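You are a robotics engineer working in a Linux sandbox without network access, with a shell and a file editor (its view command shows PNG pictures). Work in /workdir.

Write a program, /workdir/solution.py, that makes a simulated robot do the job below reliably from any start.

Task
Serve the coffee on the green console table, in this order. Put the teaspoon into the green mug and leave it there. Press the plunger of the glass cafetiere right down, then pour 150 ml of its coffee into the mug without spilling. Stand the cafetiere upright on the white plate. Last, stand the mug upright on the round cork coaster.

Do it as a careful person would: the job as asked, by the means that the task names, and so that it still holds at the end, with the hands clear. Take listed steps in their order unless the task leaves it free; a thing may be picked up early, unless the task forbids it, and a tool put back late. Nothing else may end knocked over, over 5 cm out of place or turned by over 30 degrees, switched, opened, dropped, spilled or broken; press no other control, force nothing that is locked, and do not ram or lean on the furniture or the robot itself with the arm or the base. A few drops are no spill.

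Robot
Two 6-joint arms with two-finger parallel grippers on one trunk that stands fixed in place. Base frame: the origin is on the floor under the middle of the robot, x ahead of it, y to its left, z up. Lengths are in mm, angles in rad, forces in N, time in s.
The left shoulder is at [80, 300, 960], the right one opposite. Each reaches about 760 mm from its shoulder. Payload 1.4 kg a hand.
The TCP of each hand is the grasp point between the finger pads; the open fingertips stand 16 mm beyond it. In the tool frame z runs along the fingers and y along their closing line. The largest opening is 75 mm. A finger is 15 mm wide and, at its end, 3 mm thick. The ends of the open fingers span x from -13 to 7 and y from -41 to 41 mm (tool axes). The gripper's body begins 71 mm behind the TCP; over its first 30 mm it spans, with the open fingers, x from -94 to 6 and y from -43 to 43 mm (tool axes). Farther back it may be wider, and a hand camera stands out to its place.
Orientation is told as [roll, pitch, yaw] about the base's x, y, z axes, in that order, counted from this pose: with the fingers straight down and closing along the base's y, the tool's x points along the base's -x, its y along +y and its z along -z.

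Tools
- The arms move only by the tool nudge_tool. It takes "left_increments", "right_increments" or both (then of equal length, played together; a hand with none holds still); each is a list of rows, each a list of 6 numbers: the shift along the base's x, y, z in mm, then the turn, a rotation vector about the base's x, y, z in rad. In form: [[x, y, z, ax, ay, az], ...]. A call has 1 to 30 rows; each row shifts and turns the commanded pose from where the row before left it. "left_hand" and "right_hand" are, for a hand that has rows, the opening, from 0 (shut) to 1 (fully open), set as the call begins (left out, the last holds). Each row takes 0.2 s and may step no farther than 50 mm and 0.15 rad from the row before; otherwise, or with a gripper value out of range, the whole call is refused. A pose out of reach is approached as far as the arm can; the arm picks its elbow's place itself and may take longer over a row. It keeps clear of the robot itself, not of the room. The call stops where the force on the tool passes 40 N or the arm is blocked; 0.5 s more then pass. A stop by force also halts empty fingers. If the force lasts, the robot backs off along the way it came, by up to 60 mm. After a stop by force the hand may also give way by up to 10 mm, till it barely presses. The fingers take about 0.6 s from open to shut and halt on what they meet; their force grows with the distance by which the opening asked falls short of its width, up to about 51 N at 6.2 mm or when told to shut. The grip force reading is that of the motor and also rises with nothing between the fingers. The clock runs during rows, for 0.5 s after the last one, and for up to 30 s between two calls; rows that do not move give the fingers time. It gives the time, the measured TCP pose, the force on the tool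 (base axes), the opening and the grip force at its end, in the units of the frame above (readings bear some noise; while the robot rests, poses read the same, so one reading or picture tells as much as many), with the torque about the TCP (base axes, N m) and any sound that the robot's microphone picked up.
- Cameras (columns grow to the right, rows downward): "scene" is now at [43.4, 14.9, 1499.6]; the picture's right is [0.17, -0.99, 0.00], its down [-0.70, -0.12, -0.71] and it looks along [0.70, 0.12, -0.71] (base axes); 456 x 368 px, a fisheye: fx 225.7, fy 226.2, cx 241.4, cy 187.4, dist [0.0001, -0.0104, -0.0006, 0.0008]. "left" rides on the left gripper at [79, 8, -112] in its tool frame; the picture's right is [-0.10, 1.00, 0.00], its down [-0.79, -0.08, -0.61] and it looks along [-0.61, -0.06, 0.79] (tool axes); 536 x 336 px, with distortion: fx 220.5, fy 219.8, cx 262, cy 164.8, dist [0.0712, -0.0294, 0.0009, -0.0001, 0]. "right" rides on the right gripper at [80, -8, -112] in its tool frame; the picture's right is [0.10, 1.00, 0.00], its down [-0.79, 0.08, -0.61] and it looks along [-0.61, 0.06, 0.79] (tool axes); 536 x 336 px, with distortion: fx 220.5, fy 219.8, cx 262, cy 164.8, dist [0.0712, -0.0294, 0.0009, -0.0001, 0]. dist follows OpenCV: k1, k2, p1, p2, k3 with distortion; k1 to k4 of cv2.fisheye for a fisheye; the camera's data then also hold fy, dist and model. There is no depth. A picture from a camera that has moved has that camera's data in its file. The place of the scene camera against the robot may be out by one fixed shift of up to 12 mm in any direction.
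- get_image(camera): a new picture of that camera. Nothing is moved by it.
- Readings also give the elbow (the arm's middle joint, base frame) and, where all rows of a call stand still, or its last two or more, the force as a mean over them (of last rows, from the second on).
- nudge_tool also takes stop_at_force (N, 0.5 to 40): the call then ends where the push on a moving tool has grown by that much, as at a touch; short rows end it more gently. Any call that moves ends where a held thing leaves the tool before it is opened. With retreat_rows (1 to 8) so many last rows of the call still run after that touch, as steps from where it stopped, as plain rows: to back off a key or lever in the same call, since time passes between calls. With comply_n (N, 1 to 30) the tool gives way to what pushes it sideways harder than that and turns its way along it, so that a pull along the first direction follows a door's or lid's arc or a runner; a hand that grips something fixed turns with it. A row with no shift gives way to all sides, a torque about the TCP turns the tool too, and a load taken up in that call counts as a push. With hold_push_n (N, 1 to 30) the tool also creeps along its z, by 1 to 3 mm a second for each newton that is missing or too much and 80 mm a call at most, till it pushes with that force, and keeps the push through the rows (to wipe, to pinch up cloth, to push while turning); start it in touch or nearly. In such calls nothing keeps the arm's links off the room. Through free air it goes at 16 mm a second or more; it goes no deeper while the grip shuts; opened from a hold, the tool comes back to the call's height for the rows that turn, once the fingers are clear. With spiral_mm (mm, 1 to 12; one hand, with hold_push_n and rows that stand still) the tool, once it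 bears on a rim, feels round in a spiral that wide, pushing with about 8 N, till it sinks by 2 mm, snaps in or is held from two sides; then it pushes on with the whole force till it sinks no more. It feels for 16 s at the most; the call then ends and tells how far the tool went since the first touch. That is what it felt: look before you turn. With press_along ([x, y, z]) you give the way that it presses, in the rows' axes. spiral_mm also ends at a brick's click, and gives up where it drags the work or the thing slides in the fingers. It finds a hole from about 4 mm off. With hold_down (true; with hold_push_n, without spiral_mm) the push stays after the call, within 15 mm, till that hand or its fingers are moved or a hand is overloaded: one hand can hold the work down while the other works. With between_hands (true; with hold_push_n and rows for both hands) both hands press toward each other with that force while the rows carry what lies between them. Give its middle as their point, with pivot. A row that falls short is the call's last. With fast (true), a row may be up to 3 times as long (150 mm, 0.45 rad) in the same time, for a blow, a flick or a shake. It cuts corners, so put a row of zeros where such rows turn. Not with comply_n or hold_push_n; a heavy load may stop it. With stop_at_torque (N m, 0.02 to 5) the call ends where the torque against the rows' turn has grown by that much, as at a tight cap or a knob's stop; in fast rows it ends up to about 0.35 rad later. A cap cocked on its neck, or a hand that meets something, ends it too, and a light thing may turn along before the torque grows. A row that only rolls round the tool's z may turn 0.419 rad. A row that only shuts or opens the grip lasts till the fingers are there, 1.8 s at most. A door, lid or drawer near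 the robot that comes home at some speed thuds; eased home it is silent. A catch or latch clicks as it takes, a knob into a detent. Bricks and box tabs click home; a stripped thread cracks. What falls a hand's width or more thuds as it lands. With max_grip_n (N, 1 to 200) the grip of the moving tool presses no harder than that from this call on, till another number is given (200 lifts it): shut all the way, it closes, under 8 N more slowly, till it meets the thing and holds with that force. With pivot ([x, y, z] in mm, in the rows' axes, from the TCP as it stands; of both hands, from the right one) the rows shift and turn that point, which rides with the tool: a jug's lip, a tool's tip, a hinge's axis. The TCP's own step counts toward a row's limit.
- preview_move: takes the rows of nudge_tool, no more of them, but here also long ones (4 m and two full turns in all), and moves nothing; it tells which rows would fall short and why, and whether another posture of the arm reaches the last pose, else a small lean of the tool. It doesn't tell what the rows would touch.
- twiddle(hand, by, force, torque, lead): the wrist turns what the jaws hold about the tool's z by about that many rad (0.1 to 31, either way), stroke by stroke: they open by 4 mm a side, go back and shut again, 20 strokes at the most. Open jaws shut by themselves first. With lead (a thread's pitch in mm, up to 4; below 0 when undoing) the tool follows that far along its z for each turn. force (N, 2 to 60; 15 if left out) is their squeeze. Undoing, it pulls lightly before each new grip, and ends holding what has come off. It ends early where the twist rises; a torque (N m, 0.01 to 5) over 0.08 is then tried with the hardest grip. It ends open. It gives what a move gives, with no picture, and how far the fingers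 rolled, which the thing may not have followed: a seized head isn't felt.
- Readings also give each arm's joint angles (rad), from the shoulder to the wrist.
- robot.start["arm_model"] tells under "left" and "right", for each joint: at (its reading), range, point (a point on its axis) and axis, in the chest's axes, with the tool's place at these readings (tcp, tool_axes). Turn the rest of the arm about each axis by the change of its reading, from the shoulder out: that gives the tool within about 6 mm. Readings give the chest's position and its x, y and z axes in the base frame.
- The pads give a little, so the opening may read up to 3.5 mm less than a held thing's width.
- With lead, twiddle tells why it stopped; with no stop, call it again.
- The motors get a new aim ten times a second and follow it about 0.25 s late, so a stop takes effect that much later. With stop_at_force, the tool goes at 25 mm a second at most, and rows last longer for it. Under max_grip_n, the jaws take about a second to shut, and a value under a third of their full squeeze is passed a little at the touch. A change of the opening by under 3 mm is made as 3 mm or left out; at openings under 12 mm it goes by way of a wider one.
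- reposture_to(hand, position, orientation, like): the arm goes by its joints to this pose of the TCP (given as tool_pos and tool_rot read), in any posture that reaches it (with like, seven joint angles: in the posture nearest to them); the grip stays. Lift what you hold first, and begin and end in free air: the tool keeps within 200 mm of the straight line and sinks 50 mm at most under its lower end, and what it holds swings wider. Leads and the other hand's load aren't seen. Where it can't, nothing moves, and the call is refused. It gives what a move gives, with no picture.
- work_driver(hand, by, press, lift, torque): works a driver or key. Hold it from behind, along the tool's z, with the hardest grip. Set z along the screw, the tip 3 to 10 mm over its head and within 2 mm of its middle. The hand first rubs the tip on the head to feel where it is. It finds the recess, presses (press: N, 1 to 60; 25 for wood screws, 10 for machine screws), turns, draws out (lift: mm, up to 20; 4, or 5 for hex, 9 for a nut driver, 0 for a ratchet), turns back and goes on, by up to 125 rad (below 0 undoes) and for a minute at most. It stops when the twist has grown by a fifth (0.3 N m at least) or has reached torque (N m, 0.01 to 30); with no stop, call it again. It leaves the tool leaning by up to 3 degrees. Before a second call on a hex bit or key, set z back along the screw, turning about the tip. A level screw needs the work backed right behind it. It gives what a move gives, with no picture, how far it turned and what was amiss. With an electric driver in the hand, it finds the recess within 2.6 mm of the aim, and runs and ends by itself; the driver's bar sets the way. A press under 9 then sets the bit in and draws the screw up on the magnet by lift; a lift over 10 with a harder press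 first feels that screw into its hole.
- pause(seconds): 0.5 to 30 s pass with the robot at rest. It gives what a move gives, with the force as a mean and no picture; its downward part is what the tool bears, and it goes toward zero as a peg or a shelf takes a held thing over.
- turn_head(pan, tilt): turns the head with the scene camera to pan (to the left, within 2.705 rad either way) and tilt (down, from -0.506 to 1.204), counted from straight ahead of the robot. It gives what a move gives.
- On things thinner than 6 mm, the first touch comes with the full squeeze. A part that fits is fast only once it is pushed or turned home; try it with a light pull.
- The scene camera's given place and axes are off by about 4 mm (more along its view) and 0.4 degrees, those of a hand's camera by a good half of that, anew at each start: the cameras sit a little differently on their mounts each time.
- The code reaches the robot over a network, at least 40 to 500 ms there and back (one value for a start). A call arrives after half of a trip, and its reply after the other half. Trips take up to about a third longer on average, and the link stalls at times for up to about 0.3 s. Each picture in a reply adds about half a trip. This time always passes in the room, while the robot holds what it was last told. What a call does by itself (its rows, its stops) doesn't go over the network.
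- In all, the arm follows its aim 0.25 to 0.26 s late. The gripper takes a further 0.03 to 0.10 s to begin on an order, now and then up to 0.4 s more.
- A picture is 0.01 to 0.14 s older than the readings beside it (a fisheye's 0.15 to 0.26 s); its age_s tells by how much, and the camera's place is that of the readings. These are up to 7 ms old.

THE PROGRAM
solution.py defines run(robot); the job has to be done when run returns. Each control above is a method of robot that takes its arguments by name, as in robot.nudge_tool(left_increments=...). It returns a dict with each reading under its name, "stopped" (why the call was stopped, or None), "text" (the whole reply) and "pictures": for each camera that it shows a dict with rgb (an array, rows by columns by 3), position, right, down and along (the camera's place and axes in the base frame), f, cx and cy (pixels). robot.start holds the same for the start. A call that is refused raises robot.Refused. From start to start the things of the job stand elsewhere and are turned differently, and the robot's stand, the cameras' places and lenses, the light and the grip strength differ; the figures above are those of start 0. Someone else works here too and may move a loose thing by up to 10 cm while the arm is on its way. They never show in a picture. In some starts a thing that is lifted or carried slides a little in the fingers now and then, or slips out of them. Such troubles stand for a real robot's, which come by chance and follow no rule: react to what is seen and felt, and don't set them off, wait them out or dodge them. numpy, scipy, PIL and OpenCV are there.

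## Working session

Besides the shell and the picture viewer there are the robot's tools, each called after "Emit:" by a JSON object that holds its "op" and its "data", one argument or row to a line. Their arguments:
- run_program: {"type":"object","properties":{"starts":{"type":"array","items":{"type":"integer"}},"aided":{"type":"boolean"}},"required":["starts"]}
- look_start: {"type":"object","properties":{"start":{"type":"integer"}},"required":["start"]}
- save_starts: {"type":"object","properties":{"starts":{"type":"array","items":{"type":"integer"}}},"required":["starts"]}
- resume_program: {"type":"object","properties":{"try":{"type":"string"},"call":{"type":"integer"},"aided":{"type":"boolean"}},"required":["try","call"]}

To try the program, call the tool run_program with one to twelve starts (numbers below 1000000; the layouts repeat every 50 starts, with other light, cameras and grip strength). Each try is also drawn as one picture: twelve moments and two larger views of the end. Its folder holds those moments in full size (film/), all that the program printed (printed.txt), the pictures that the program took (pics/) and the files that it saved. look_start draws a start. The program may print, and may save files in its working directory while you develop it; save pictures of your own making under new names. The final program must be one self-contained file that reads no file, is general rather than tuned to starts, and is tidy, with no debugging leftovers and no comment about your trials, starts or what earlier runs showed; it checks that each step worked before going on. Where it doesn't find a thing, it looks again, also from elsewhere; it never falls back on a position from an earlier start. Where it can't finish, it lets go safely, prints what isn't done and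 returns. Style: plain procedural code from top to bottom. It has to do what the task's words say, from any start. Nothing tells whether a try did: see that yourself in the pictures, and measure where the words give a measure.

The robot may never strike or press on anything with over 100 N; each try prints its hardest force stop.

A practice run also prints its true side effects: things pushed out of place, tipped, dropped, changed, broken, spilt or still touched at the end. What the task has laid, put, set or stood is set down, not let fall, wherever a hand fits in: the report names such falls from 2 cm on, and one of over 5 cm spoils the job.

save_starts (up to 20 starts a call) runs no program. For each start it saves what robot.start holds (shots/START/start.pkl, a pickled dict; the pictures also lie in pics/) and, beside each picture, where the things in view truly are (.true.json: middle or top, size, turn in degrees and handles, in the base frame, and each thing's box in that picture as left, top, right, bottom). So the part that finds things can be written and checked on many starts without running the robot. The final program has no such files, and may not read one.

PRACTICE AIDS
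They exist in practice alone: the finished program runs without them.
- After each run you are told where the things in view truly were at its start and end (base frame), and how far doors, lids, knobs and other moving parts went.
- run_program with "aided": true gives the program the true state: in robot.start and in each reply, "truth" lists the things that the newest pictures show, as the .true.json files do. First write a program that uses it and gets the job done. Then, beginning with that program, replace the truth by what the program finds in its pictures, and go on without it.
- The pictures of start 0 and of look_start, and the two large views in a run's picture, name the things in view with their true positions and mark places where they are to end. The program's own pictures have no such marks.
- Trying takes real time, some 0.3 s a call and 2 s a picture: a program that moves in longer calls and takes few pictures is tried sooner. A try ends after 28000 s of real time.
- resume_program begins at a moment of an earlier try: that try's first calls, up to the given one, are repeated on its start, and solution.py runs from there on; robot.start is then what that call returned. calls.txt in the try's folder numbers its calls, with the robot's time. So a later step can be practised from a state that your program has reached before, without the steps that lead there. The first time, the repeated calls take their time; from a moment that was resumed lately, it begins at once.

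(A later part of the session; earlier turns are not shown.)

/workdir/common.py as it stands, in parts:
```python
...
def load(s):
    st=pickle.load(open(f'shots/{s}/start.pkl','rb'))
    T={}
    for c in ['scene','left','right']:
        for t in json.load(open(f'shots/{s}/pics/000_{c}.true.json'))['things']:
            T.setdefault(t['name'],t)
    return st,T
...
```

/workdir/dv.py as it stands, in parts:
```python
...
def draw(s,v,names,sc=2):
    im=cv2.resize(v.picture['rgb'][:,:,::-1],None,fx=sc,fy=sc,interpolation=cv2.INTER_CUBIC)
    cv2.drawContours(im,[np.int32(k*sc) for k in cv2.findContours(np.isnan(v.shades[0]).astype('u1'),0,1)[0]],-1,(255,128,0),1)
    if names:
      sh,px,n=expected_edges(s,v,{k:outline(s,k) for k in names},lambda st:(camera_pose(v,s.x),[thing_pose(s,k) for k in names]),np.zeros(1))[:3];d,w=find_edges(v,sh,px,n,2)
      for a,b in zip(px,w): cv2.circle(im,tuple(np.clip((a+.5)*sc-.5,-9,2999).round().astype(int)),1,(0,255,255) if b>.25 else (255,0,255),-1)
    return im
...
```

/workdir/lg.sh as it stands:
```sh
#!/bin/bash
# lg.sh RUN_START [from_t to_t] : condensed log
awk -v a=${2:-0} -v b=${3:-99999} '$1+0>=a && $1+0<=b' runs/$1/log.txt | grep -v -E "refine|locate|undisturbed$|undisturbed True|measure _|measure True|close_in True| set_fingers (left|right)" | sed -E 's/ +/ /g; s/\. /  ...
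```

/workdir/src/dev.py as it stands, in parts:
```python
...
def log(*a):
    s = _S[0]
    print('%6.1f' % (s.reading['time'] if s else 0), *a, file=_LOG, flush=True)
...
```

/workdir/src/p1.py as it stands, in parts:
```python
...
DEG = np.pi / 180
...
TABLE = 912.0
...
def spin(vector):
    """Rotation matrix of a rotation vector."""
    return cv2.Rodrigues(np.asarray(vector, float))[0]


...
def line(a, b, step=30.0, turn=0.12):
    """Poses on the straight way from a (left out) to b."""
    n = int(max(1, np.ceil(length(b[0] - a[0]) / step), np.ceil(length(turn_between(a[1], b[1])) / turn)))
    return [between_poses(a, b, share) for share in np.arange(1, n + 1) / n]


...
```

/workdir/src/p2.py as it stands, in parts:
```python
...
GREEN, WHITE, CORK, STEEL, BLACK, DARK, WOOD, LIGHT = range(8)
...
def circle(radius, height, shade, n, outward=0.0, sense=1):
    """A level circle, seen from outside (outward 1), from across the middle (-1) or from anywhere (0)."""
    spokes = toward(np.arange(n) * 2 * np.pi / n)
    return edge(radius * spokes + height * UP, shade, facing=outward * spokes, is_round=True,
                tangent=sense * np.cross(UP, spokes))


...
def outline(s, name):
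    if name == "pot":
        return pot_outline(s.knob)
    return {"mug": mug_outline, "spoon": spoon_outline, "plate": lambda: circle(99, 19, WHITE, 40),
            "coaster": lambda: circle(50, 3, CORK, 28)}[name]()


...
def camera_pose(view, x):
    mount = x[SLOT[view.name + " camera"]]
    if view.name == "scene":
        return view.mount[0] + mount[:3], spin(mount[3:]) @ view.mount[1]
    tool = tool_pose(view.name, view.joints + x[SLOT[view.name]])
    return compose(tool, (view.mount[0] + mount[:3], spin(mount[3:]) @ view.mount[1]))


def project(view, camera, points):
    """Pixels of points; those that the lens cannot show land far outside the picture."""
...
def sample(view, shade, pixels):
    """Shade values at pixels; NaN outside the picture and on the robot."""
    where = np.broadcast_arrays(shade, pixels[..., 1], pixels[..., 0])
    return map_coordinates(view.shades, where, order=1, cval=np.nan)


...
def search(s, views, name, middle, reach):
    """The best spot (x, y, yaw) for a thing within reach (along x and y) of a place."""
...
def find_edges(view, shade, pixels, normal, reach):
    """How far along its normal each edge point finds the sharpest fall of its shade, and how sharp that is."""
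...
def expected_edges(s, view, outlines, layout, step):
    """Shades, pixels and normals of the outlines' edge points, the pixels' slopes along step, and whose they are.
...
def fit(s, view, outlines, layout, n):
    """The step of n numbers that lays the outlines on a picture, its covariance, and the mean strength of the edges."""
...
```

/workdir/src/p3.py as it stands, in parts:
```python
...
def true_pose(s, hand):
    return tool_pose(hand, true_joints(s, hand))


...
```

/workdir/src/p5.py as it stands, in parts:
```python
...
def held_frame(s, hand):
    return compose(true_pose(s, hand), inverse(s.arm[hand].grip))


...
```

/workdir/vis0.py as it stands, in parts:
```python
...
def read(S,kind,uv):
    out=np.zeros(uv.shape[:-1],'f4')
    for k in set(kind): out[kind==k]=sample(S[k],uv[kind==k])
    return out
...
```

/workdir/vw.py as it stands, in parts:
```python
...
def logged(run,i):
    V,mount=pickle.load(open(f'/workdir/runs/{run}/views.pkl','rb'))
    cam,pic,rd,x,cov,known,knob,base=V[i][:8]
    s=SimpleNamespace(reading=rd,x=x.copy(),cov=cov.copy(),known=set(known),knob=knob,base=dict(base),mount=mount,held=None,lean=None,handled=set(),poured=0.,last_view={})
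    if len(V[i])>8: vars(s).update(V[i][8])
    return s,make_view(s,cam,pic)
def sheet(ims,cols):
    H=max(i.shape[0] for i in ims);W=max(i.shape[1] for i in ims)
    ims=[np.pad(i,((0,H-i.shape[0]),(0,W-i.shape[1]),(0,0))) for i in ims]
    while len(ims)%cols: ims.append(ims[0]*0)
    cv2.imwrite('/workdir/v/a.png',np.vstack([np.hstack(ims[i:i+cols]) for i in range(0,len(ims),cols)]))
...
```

```bash
cd /workdir; export OMP_NUM_THREADS=1 OPENBLAS_NUM_THREADS=1; cat t2.py; cat dv.py | head -50; python vw.py 029_start14 1.3 2 40 43 029_start40/45 029_start0/57
```

```text
exec(open('dv.py').read())
import sys
def balls_now(s,h): return RESTING_ARM[h]
for i in eval(sys.argv[1]):
    s=layout(i);t0=time.time();o='%2d'%i
    for k in range(4):
        picks=spoon_picks(s);cost,hand,grip=best_pick(s,picks)
        r=best_relay(s,picks) if cost>3.7+1.5*k else None
        if not r: break
        fr=r[2];s.x[SLOT['spoon']]=np.r_[fr[0][:2],bearing(fr[1][:,0])];o+=' relay'
    lean=bearing(-spoon_dip(s,hand,grip)[1][1]@grip[1][0]);o+=' sp %s%.1f L%.0f'%(hand[0],cost,lean/DEG)
    s.known.discard('spoon');s.lean=lean-yaw(s,'mug')
    plans = [(knob_ease(s, hand, heading, pitch, yaw(s, "pot")) - 0.2 * abs(heading - headings.mean()), hand, heading, pitch)
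             for hand, pitch, headings in knob_ways(s) for heading in headings]
    k=max(plans);s.knob=KNOB_DOWN
    o+=' knob %.1f%s | stay %.1f+%.1f'%(k[0],k[1][0],best_pour(s,s.x[SLOT['mug']])[0],best_twist(s)[0])
    def move_mug(s,grip,spot):
        global o
        o+=' MOVE %d,%d,%d e%.1f'%(*((spot-s.x[SLOT['mug']])/[1,1,DEG]).round(),mug_move_ease(s,grip,spot));s.x[SLOT['mug']]=spot
    for k in range(3):
        if place_mug(s): break
    else: o+=' STUCK'
    b=best_pour(s,s.x[SLOT['mug']]);t=best_twist(s)
    if b[1] is not None:
        o+=' pour %.1f lag %.0f tw %.1f %.0f'%(b[0],give('right',compose(pouring_frame(place(s,'mug'),b[1],FIRST_TILT),POT_GRIP),POT_LOAD),t[0],t[1]/DEG)
        s.x[35]+=t[1];hold(s,'right','pot',POT_GRIP,POT_LOAD);ob=pouring_balls(s,b[1]);pp=peeping_pose(s,-20*DEG,ob)
        o+=' grip %.1f peep %.1f'%(pot_grip_ease(s,yaw(s,'pot')),ease('left',[pp],obstacles(s),0,30,other=ob))
    sp=plate_spot(s);o+=' plate lag %.0f'%(give('right',compose(frame_at(s,sp,30),POT_GRIP),POT_LOAD))
    s.x[SLOT['pot']]=sp;s.held=None
    pl=[(c+coaster_spot(s,g)[0],c) for c,g in mug_grips(s)]
    print(o,'C %.1f/%.1f'%min(pl,default=(99,99)),'%.0fs'%(time.time()-t0),flush=True)
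# offline helpers
import pickle,time,sys
for f in('p1','p2'): exec(open(f'/workdir/src/{f}.py').read())
from common import load
np.set_printoptions(precision=2,suppress=True,linewidth=170)
def state(st):
    s=SimpleNamespace(reading=st,x=np.zeros(45),cov=np.diag(SPREAD**2),known=set(),knob=KNOB_UP,base=dict.fromkeys(THINGS,TABLE),lean=None,held=None,handled=set(),poured=0.,seen={},last_view={})
    s.mount={h:compose(inverse(read_pose(st,h)),camera_as_read(st['pictures'][h])) for h in SIDE};return s
def truth(T):
    o={}
    for k,n,d in(('mug','green mug',-20.5),('pot','cafetiere',-28),('spoon','teaspoon',48),('plate','side plate',0),('coaster','coaster',0)):
        if n in T: t=T[n];a=t['yaw']*DEG;o[k]=np.r_[(np.array(t['centre'])+d*toward(a))[:2],a]
    return o
def draw(s,v,names,sc=2):
    im=cv2.resize(v.picture['rgb'][:,:,::-1],None,fx=sc,fy=sc,interpolation=cv2.INTER_CUBIC)
    cv2.drawContours(im,[np.int32(k*sc) for k in cv2.findContours(np.isnan(v.shades[0]).astype('u1'),0,1)[0]],-1,(255,128,0),1)
    if names:
      sh,px,n=expected_edges(s,v,{k:outline(s,k) for k in names},lambda st:(camera_pose(v,s.x),[thing_pose(s,k) for k in names]),np.zeros(1))[:3];d,w=find_edges(v,sh,px,n,2)
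      for a,b in zip(px,w): cv2.circle(im,tuple(np.clip((a+.5)*sc-.5,-9,2999).round().astype(int)),1,(0,255,255) if b>.25 else (255,0,255),-1)
    return im
def logs(i,run='020'):
    log,st=pickle.load(open(f'/workdir/runs/{run}_start{i}/log.pkl','rb'));return log,st,truth(load(i%50)[1])
for f in('p3','p4','p5','p6'): exec(open(f'/workdir/src/{f}.py').read())
def layout(i):
    st,T=load(i);s=state(st);tr=truth(T)
    s.arm={h:SimpleNamespace(command=None,goal=None,trim=np.zeros(6),way=np.zeros(6),weight=0.,centre=np.zeros(3),balls=np.zeros((0,4))) for h in SIDE}
    for k in THINGS: s.x[SLOT[k]]=tr[k];s.known.add(k)
    s.views=[make_view(s,'scene',st['pictures']['scene'])];return s
```

View /workdir/v/a.png

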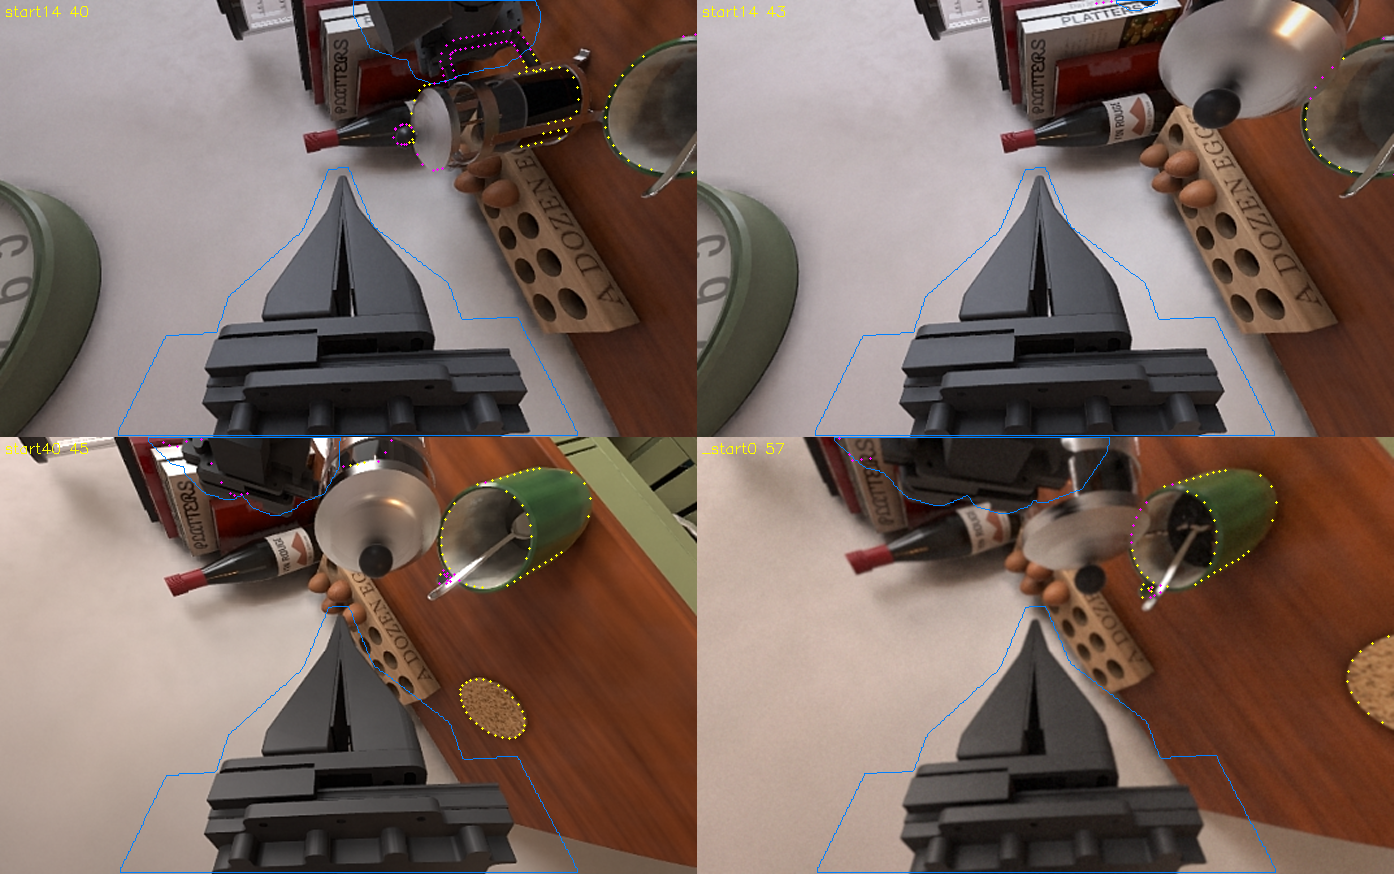

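```bash
cd /workdir; export OMP_NUM_THREADS=1 OPENBLAS_NUM_THREADS=1; grep -A4 "has_moved \(plate\|coaster\)" runs/029_start40/log.txt runs/029_start0/log.txt | grep pic | cut -c1-70; python - <<'E'
from common import load
import numpy as np
for i in (0,14):
    st,T=load(i)
    for k,t in T.items(): print(i,k,np.round(t['centre']) if 'centre' in t else t.get('top'),t.get('size'),t.get('yaw'))
E
```

```text
runs/029_start40/log.txt- 236.0       pic 63 scene
runs/029_start40/log.txt- 236.0       pic 64 left
runs/029_start40/log.txt- 236.0       pic 65 right
runs/029_start40/log.txt- 282.4     pic 75 scene
runs/029_start40/log.txt- 282.4     pic 76 left
runs/029_start40/log.txt- 282.4     pic 77 right
runs/029_start40/log.txt- 319.4     pic 84 scene
runs/029_start40/log.txt- 319.4     pic 85 left
runs/029_start40/log.txt- 319.4     pic 86 right
runs/029_start0/log.txt- 208.9       pic 59 scene
runs/029_start0/log.txt- 208.9       pic 60 left
runs/029_start0/log.txt- 208.9       pic 61 right
runs/029_start0/log.txt- 290.3     pic 77 scene
runs/029_start0/log.txt- 290.3     pic 78 left
runs/029_start0/log.txt- 290.3     pic 79 right
runs/029_start0/log.txt- 326.5     pic 86 scene
runs/029_start0/log.txt- 326.5     pic 87 left
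runs/029_start0/log.txt- 326.5     pic 88 right
runs/029_start0/log.txt- 331.0     pic 89 scene
runs/029_start0/log.txt- 331.0     pic 90 left
runs/029_start0/log.txt- 331.0     pic 91 right
0 teaspoon [416.  47. 919.] [140.0, 29.0, 14.0] 84.0
0 green mug [620. 174. 962.] [127.0, 86.0, 100.0] -12.0
0 cafetiere plunger [ 584.  -28. 1115.] None None
0 cafetiere [586. -56. 996.] [149.0, 92.0, 167.0] -86.0
0 side plate [ 484. -310.  922.] [200.0, 197.0, 20.0] -84.0
0 coaster [450. 291. 915.] [100.0, 100.0, 6.0] -129.0
0 right console drawer [ 547. -457.  808.] None None
0 left console drawer [547. 176. 808.] None None
0 middle console drawer [ 547. -140.  808.] None None
0 blender dial [ 641. -568.  986.] None None
0 colander [590. 195. 604.] [345.0, 265.0, 159.0] -145.0
0 mixing bowl [590. 195. 578.] [260.0, 253.0, 116.0] -180.0
14 teaspoon [480.  30. 919.] [140.0, 29.0, 14.0] -90.0
14 green mug [595.  57. 962.] [127.0, 86.0, 100.0] 154.0
14 cafetiere plunger [ 670. -102. 1115.] None None
14 cafetiere [643. -98. 996.] [149.0, 92.0, 167.0] 172.0
14 side plate [ 549. -342.  922.] [200.0, 197.0, 20.0] -177.0
14 coaster [603. 272. 915.] [100.0, 100.0, 6.0] -27.0
14 middle console drawer [ 597. -190.  808.] None None
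14 left console drawer [597. 126. 808.] None None
14 right console drawer [ 597. -507.  808.] None None
```

```bash
cd /workdir; export OMP_NUM_THREADS=1 OPENBLAS_NUM_THREADS=1; python vw.py 029_start40 1.0 3 63 65 76 75 85 84 029_start0/59 029_start0/61 029_start0/78
```

```text
(no output)
```

View /workdir/v/a.png

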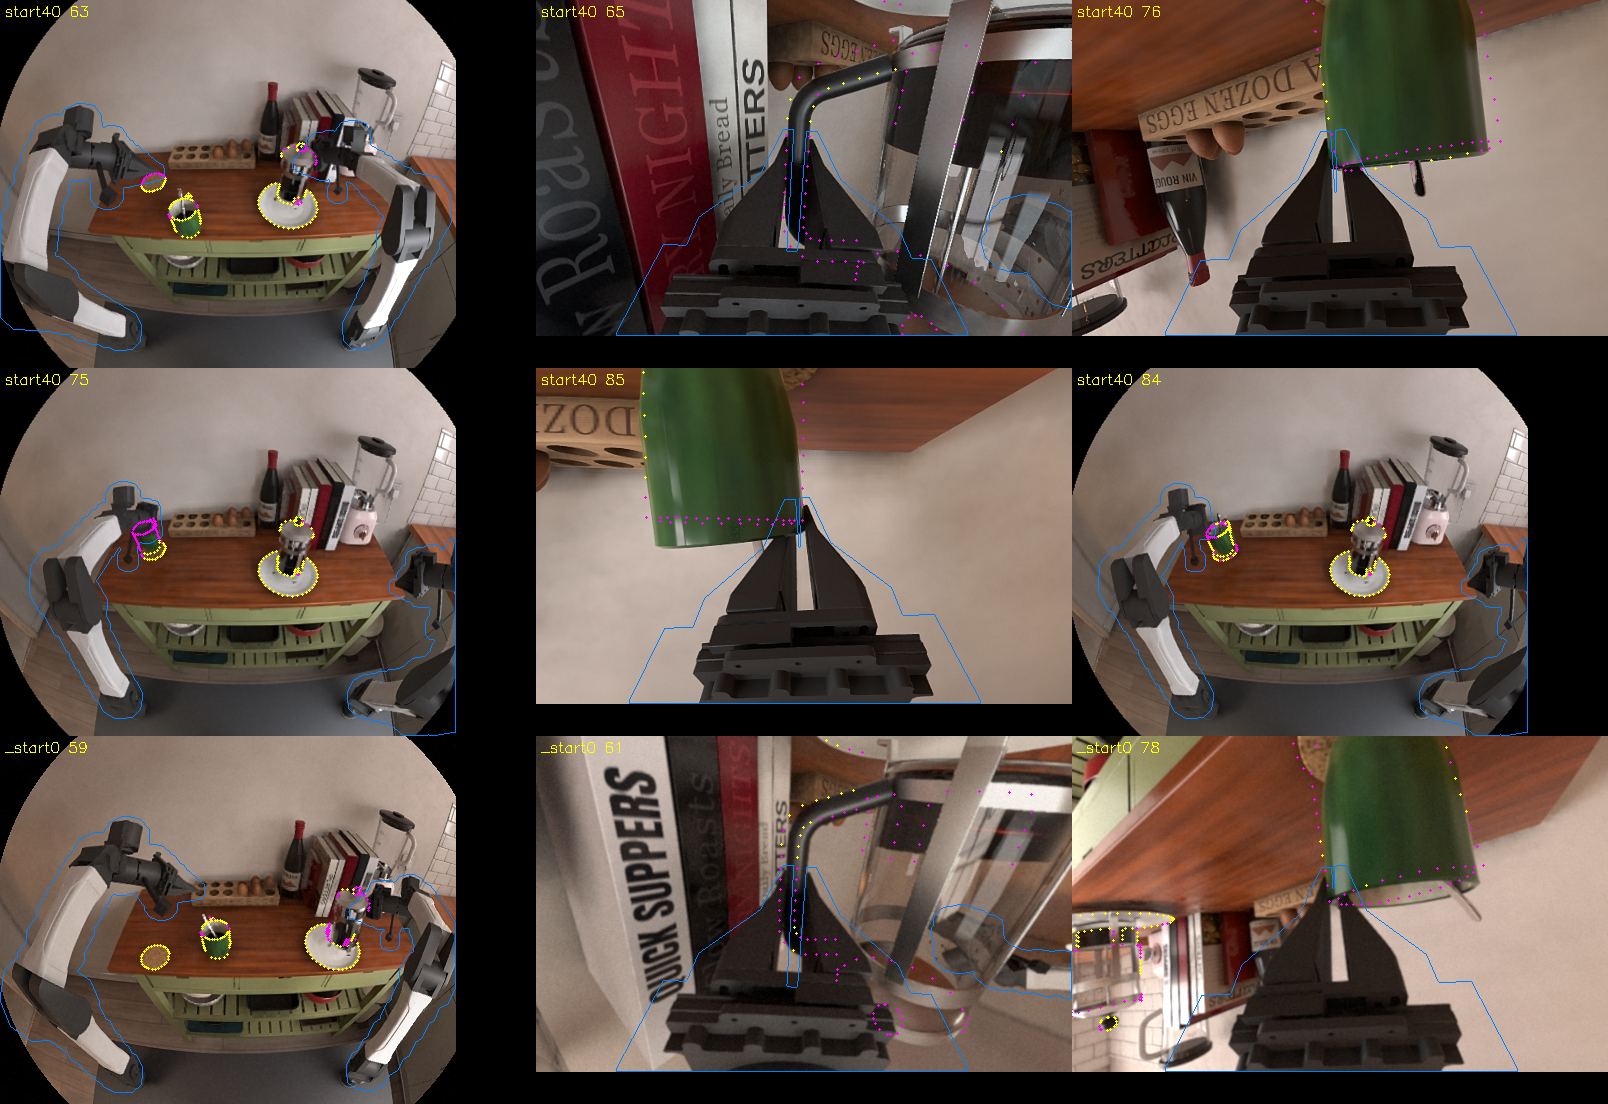

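```bash
cd /workdir; export OMP_NUM_THREADS=1 OPENBLAS_NUM_THREADS=1; cat > t12.py <<'E'
exec(open('/workdir/vw.py').read().split('\nif __name__')[0])
ims=[]
for r,i in (('029_start40',2),('029_start0',2),('029_start14',2),('029_start43',2)):
    V,_=pickle.load(open(f'/workdir/runs/{r}/views.pkl','rb'))
    i=[k for k,v in enumerate(V) if v[0]=='scene'][1]
    s,v=logged(r,i);cam=camera_pose(v,s.x)
    xs=np.arange(900,250,-2.);ys=np.arange(700,-700,-2.)
    P=np.stack(np.broadcast_arrays(xs[:,None],ys[None],TABLE),-1);px=project(v,cam,P).astype('f4')
    im=cv2.remap(v.picture['rgb'][:,:,::-1],px[...,0],px[...,1],cv2.INTER_CUBIC)
    w=np.nan_to_num(sample(v,WOOD,px),nan=.5);w=np.uint8(np.dstack([w]*3)*255)
    for a in (im,w):
        for x in range(300,900,100): cv2.line(a,(0,(900-x)//2),(700,(900-x)//2),(255,255,0),1)
        for y in range(-600,700,200): cv2.line(a,((700-y)//2,0),((700-y)//2,400),(255,255,0),1)
    ims+=[im,w]
sheet(ims,2)
E
python t12.py
```

```text
(no output)
```

View /workdir/v/a.png

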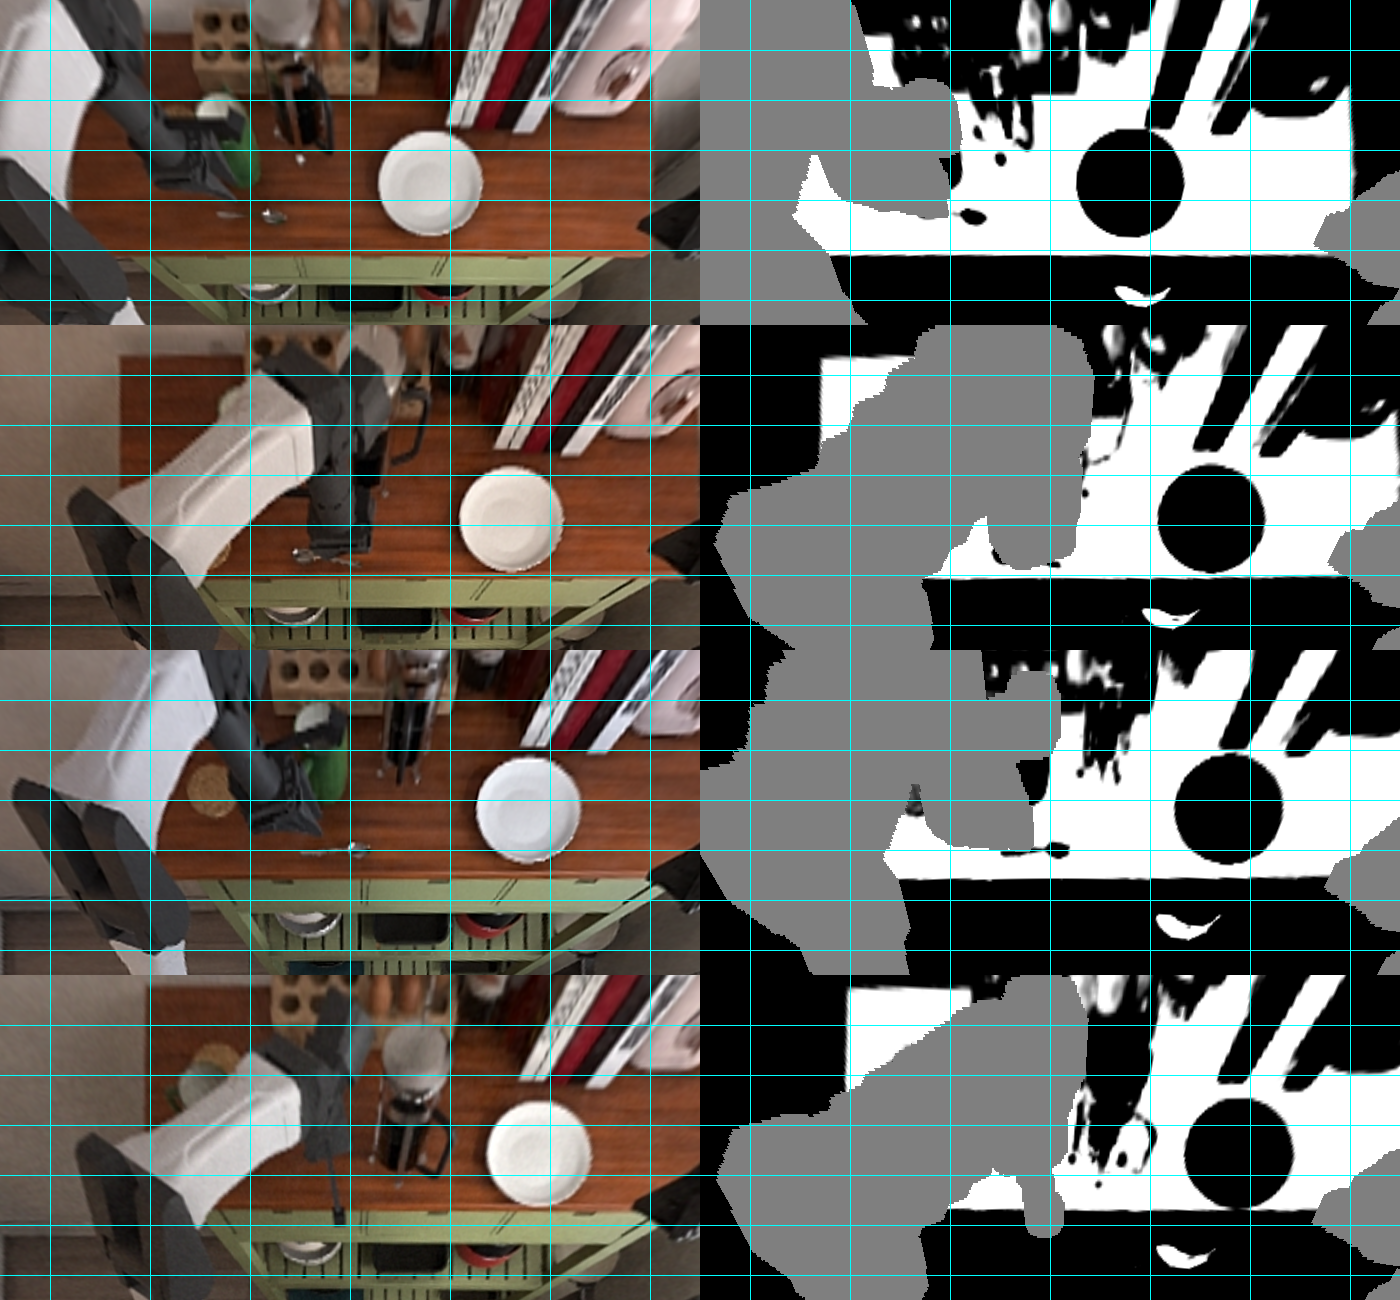

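```bash
cd /workdir; python - <<'E'
import re,glob,numpy as np
for f in sorted(glob.glob('runs/02[349]*/log.txt')):
    pend=None
    for l in open(f):
        m=re.search(r' set_down (left|right) (<.*>) \[(.*)\]',l)
        if m: pend=(m.group(1),m.group(2),np.array(m.group(3).split(),float),l.split()[0])
        if ' AT ' in l and pend:
            n='mug' if pend[0]=='left' else 'pot'
            m=re.search(n+r' \[([^\]]*)\]',l)
            if m:
                g=np.array(m.group(1).split(),float);d=g[:2]-pend[2][:2];a=pend[2][2]
                dl=np.array([[np.cos(a),np.sin(a)],[-np.sin(a),np.cos(a)]])@d
                print(f[5:16],pend[3],n,pend[1],'spot',pend[2],'d',d.round(1),'local',dl.round(1),'dyaw %.0f'%((g[2]-np.degrees(a)+180)%360-180))
            pend=None
E
W=160 ./lg.sh 029_start40 228 245; W=160 ./lg.sh 029_start40 262 288
```

```text
023_start5/ 134.7 mug <[17. 37. 92.] h-24 p35 r-0> <[17. 37. 92.] h-29 p34 r-8> spot [5.00e+02 1.08e+02 2.00e-01] d [-5.4 -5.6] local [-6.4 -4.4] dyaw -5
023_start5/ 248.3 pot <[95. 11. 72.] h90 p18 r0> <[95. 11. 72.] h91 p18 r2> spot [ 532.7 -319.7   -0.7] d [7.4 2.8] local [3.9 6.9] dyaw 2
023_start5/ 295.3 mug <[-20. -35.  92.] h-30 p48 r0> <[-20. -35.  92.] h-19 p46 r15> spot [5.999e+02 2.998e+02 1.000e-01] d [3.6 8.3] local [4.4 7.9] dyaw -2
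024_start2/ 221.2 mug <[-29.  29.  92.] h45 p24 r-0> <[-29.  29.  92.] h43 p24 r-5> spot [ 5.e+02  8.e+01 -3.e-01] d [1.1 0.8] local [0.8 1.1] dyaw 1
024_start2/ 379.4 pot <[95. 11. 72.] h90 p18 r0> <[95. 11. 72.] h91 p18 r2> spot [ 543.9 -313.8   -0.7] d [ 3.6 -0.8] local [3.3 1.7] dyaw 0
024_start2/ 421.2 mug <[ -7. -40.  92.] h-10 p35 r0> <[ -7. -40.  92.] h-6 p34 r7> spot [ 6.413e+02  3.134e+02 -3.000e-01] d [1.7 0.6] local [1.4 1.1] dyaw 13
024_start40 111.8 mug <[ 7. 40. 92.] h-10 p48 r-0> <[ 7. 40. 92.] h-14 p48 r-6> spot [425. 164.   0.] d [ 0.2 -6.3] local [ 0.2 -6.3] dyaw 2
029_start0/ 116.1 mug <[ 1. 40. 92.] h-1 p35 r0> spot [5.e+02 8.e+01 3.e-01] d [ 0.3 -1.9] local [-0.3 -1.9] dyaw -2
029_start0/ 208.9 pot <[95. 11. 72.] h90 p18 r0> spot [ 497.5 -310.9   -0.7] d [ -4.3 -14.8] local [  6.2 -14.1] dyaw -4
029_start0/ 290.3 mug <[-29. -28.  92.] h-46 p48 r-0> spot [4.650e+02 2.884e+02 3.000e-01] d [1.2 4.3] local [2.4 3.8] dyaw -4
029_start14 130.9 mug <[-1. 40. 92.] h-179 p35 r-0> spot [550.   -4.    2.7] d [5.2 6.2] local [-2.1 -7.8] dyaw 1
029_start14 240.0 pot <[95. 11. 72.] h90 p18 r0> spot [ 561.1 -344.8   -0.9] d [10.3 -7.3] local [12.1  3.5] dyaw 9
029_start40 116.9 mug <[-16. -37.  92.] h-24 p48 r-0> spot [425. 164.  -0.] d [3.8 3.4] local [3.8 3.4] dyaw -3
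029_start40 236.0 pot <[95. 11. 72.] h90 p18 r0> spot [ 511.4 -156.    -0.7] d [13.9 -5.4] local [14.1  4.8] dyaw 9
029_start40 282.4 mug <[-10. -39.  92.] h-14 p35 r0> spot [ 6.332e+02  3.436e+02 -1.000e-01] d [12.6 -4.4] local [13.  -3.1] dyaw -3
029_start40 319.4 mug <[-9. 40. 92.] h13 p35 r0> spot [ 6.289e+02  3.434e+02 -1.000e-01] d [  3.2 -13. ] local [  4.5 -12.6] dyaw 1
 228.6 pic 62 left
 228.6 part mug [0.9 0.7 0.3] 0.48
 228.6 ML 156 tilt 54.2
 228.6 part knob [-2.6 -1.9 -1.9] 0.58
 228.6 -> fill_mug 0.93
 228.6 stand_pot_on_plate [438.2 44.5 -1.5] _
 234.4  r 24 <[595 -204 1033] h51 p18 r2> err [2.2 -3.1 -5] [-0.6 -0.1 -0.3] lag 47 F [-11.5,1.6,-10.4] gap 12.5 54.1 w7.4 
 235.2  r 1 <[595 -204 1033] h51 p18 r2> err [0.8 0.6 -3.2] [-0.3 0.6 0] lag 56 F [-1.2,0.1,-10.3] gap 12.5 54.2 w7.6 
 236.0  r 1 <[595 -204 1033] h51 p18 r2> err [2.4 -1.3 -0.5] [0.2 -0 -0.1] lag 53 F [12.4,-0.8,-5.4] gap 12.5 53.7 w8.3 
 236.0 has_moved plate
 236.0 pic 63 scene
 236.0 pic 64 left
 236.0 pic 65 right
 236.0 -> has_moved False
 236.0 set_down right <[95 11 72] h90 p18 r0> [511.4 -156 -0.7]
 239.5  r 12 <[595 -204 997] h50 p18 r-0> err [2.7 -1.2 -2] [0.4 0.6 -0.6] lag 4 F [6.3,-2.2,2.4] gap 12.5 53.8 w0.0 
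 239.5 let_go right 41.00 [17.9 -0 -94.1]
 240.3  r 1 <[595 -204 997] h50 p18 r-0> err [2.5 -1.1 -2.2] [0.4 0.6 -0.5] lag 6 F [1.9,0.2,0.5] gap 12.5 53.6 w0.0 
 241.6 -> set_fingers 41.30
 243.6  r 7 <[534 -276 1009] h50 p18 r-0> err [2 -2.9 -5.5] [-0.3 0.1 -0.2] lag 6 F [1.8,0.1,0.1] gap 41.3 0.1 w0.0 
 243.6 -> pour_coffee True
 243.6 travel left <[310 410 1100] h-25 p38 r0> gap=0
 270.3  l 23 <[375 144 1069] h-20 p35 r0> err [-0.5 -1.3 -4.4] [-0 0.8 -0.1] lag 5 F [3.0,-1.0,2.9] gap 35.9 0.1 w0.0 
 270.3 pic 72 scene
 270.3 pic 73 right
 270.3 pic 74 left
 272.8  l 4 <[394 135 1018] h-20 p35 r0> err [-0.3 -1.1 -6.4] [0.2 1.1 -0.1] lag 2 F [-0.8,1.3,1.0] gap 35.9 0.1 w0.0 
 273.5  l 1 <[394 135 1018] h-20 p35 r0> err [-0.1 0.8 -5.2] [0.3 0.8 -0] lag 8 F [1.3,-0.7,0.3] gap 35.9 0.0 w0.0 
 274.3  l 1 <[394 135 1018] h-20 p35 r0> err [0.2 -0.5 1.2] [-0 -0.5 -0.1] lag 12 F [1.4,-0.7,0.7] gap 35.9 0.0 w0.0 
 275.5  l 3 <[414 128 1004] h-20 p35 r0> err [-0.7 0.7 -2.4] [0.1 0.3 0.1] lag 11 F [-3.4,0.8,-2.1] gap 35.9 0.0 w0.0 
 276.9 -> set_fingers 8.60
 278.4  l 5 <[414 128 1024] h-16 p34 r7> err [-1.7 0.2 -2.2] [-0.1 0.4 -0.2] lag 50 F [-0.1,0.5,-8.6] gap 7.8 53.9 w4.9 
 278.4 -> lift_mug True
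 281.6  l 13 <[619 306 1024] h-16 p34 r7> err [-2.8 2.4 1.8] [0.6 0.3 0.2] lag 53 F [-12.3,-1.6,-9.3] gap 7.0 54.2 w4.9 
 282.4  l 1 <[619 306 1024] h-16 p34 r7> err [0.2 0.4 1.4] [-0.1 0.1 0.2] lag 56 F [-3.1,-0.9,-5.2] gap 7.0 53.7 w4.7 
 282.4 has_moved coaster
 282.4 pic 75 scene
 282.4 pic 76 left
 282.4 pic 77 right
 282.4 -> has_moved False
 282.4 set_down left <[-10 -39 92] h-14 p35 r0> [633.2 343.6 -0.1]
 285.1  l 8 <[619 306 1010] h-20 p35 r-0> err [0.4 4.1 -0.1] [1 -0.1 0.8] lag 6 F [-2.9,0.5,-1.0] gap 7.0 54.0 w0.0 
 285.1 let_go left 36.00 [-15 0 -65]
 285.8  l 1 <[619 306 1010] h-20 p35 r-0> err [0.4 4.1 -0.1] [1 -0.1 0.8] lag 6 F [-3.2,-0.9,-1.0] gap 7.0 54.4 w0.0 
 287.2 -> set_fingers 36.30
```

```bash
cd /workdir; export OMP_NUM_THREADS=1 OPENBLAS_NUM_THREADS=1; cat > t13.py <<'E'
exec(open('/workdir/vw.py').read().split('\nif __name__')[0])
def inhand(s,hand,views,spread):
    tool=true_pose(s,hand);frame=held_frame(s,hand);x=np.zeros(6);cov=np.diag(spread**2)
    def pose(d): 
        R=spin(d[3:]);return tool[0]+d[:3]+R@(frame[0]-tool[0]),R@frame[1]
    for view in views:
        camera=camera_pose(view,s.x);root=np.linalg.cholesky(cov)
        step,c,strength=fit(s,view,{s.held:outline(s,s.held)},lambda st:(camera,[pose(x+root@st)]),6)
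        x,cov=x+root@step,root@c@root.T
        f=pose(x);print(view.name,'d',x[:3],x[3:]/DEG,'base local',(f[0]-frame[0])@frame[1],'str %.2f'%strength,'sd',np.sqrt(np.diag(cov))/[1,1,1,DEG,DEG,DEG])
    return f
def drawf(s,v,f,sc=1):
    im=draw(s,v,[],sc)
    sh,px,n=expected_edges(s,v,{s.held:outline(s,s.held)},lambda st:(camera_pose(v,s.x),[f]),np.zeros(1))[:3];d,w=find_edges(v,sh,px,n,2)
    for a,b in zip(px,w): cv2.circle(im,tuple(np.clip((a+.5)*sc-.5,-9,2999).round().astype(int)),1,(0,255,255) if b>.25 else (255,0,255),-1)
    return im
ims=[]
for r,ids,h in (('029_start40',[76],'left'),('029_start40',[85],'left'),('029_start0',[78],'left'),('029_start40',[65],'right'),('029_start0',[61],'right'),('029_start40',[63],'right'),('029_start0',[59],'right')):
    print(r,ids);vs=[logged(r,i)[1] for i in ids];s=logged(r,ids[0])[0]
    f=inhand(s,h,vs,np.r_[[4.]*3,[6*DEG]*3]);ims+=[drawf(s,v,f) for v in vs]
sheet(ims,3)
E
python t13.py
```

```text
029_start40 [76]
left d [-0.5  -0.81 -0.1 ] [ 1.53 -3.56  0.3 ] base local [4.74 2.21 1.98] str 0.22 sd [3.04 1.56 1.57 1.49 2.32 4.54]
029_start40 [85]
left d [-0.44 -0.62 -1.07] [-7.01 -3.82 -0.89] base local [  6.47 -10.79   4.93] str 0.32 sd [3.07 1.3  1.1  1.03 1.37 4.35]
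029_start0 [78]
left d [ 0.03 -0.21 -1.11] [ 4.35 -2.58 -0.23] base local [6.01 4.98 2.82] str 0.32 sd [2.78 1.62 1.36 1.01 0.93 4.35]
029_start40 [65]
right d [ 3.03 -0.39  1.48] [-0.46 -1.33 -3.72] base local [ 3.5   8.51 -0.84] str 0.17 sd [1.68 3.04 0.9  1.16 0.85 2.21]
029_start0 [61]
right d [-2.19  1.31  4.77] [-5.93  5.45  3.06] base local [ -3.88 -17.66   2.86] str 0.15 sd [2.79 2.53 0.98 0.88 0.75 2.36]
029_start40 [63]
scene d [ 1.8  -0.83  1.39] [-1.29  0.85  2.06] base local [ 2.88 -4.97  1.65] str 0.50 sd [3.57 3.62 3.71 1.05 2.01 2.1 ]
029_start0 [59]
scene d [ 0.26 -1.18  0.96] [-4.76  6.38  4.58] base local [ -2.94 -19.91   1.64] str 0.40 sd [3.68 3.75 3.7  1.52 2.06 2.36]
```

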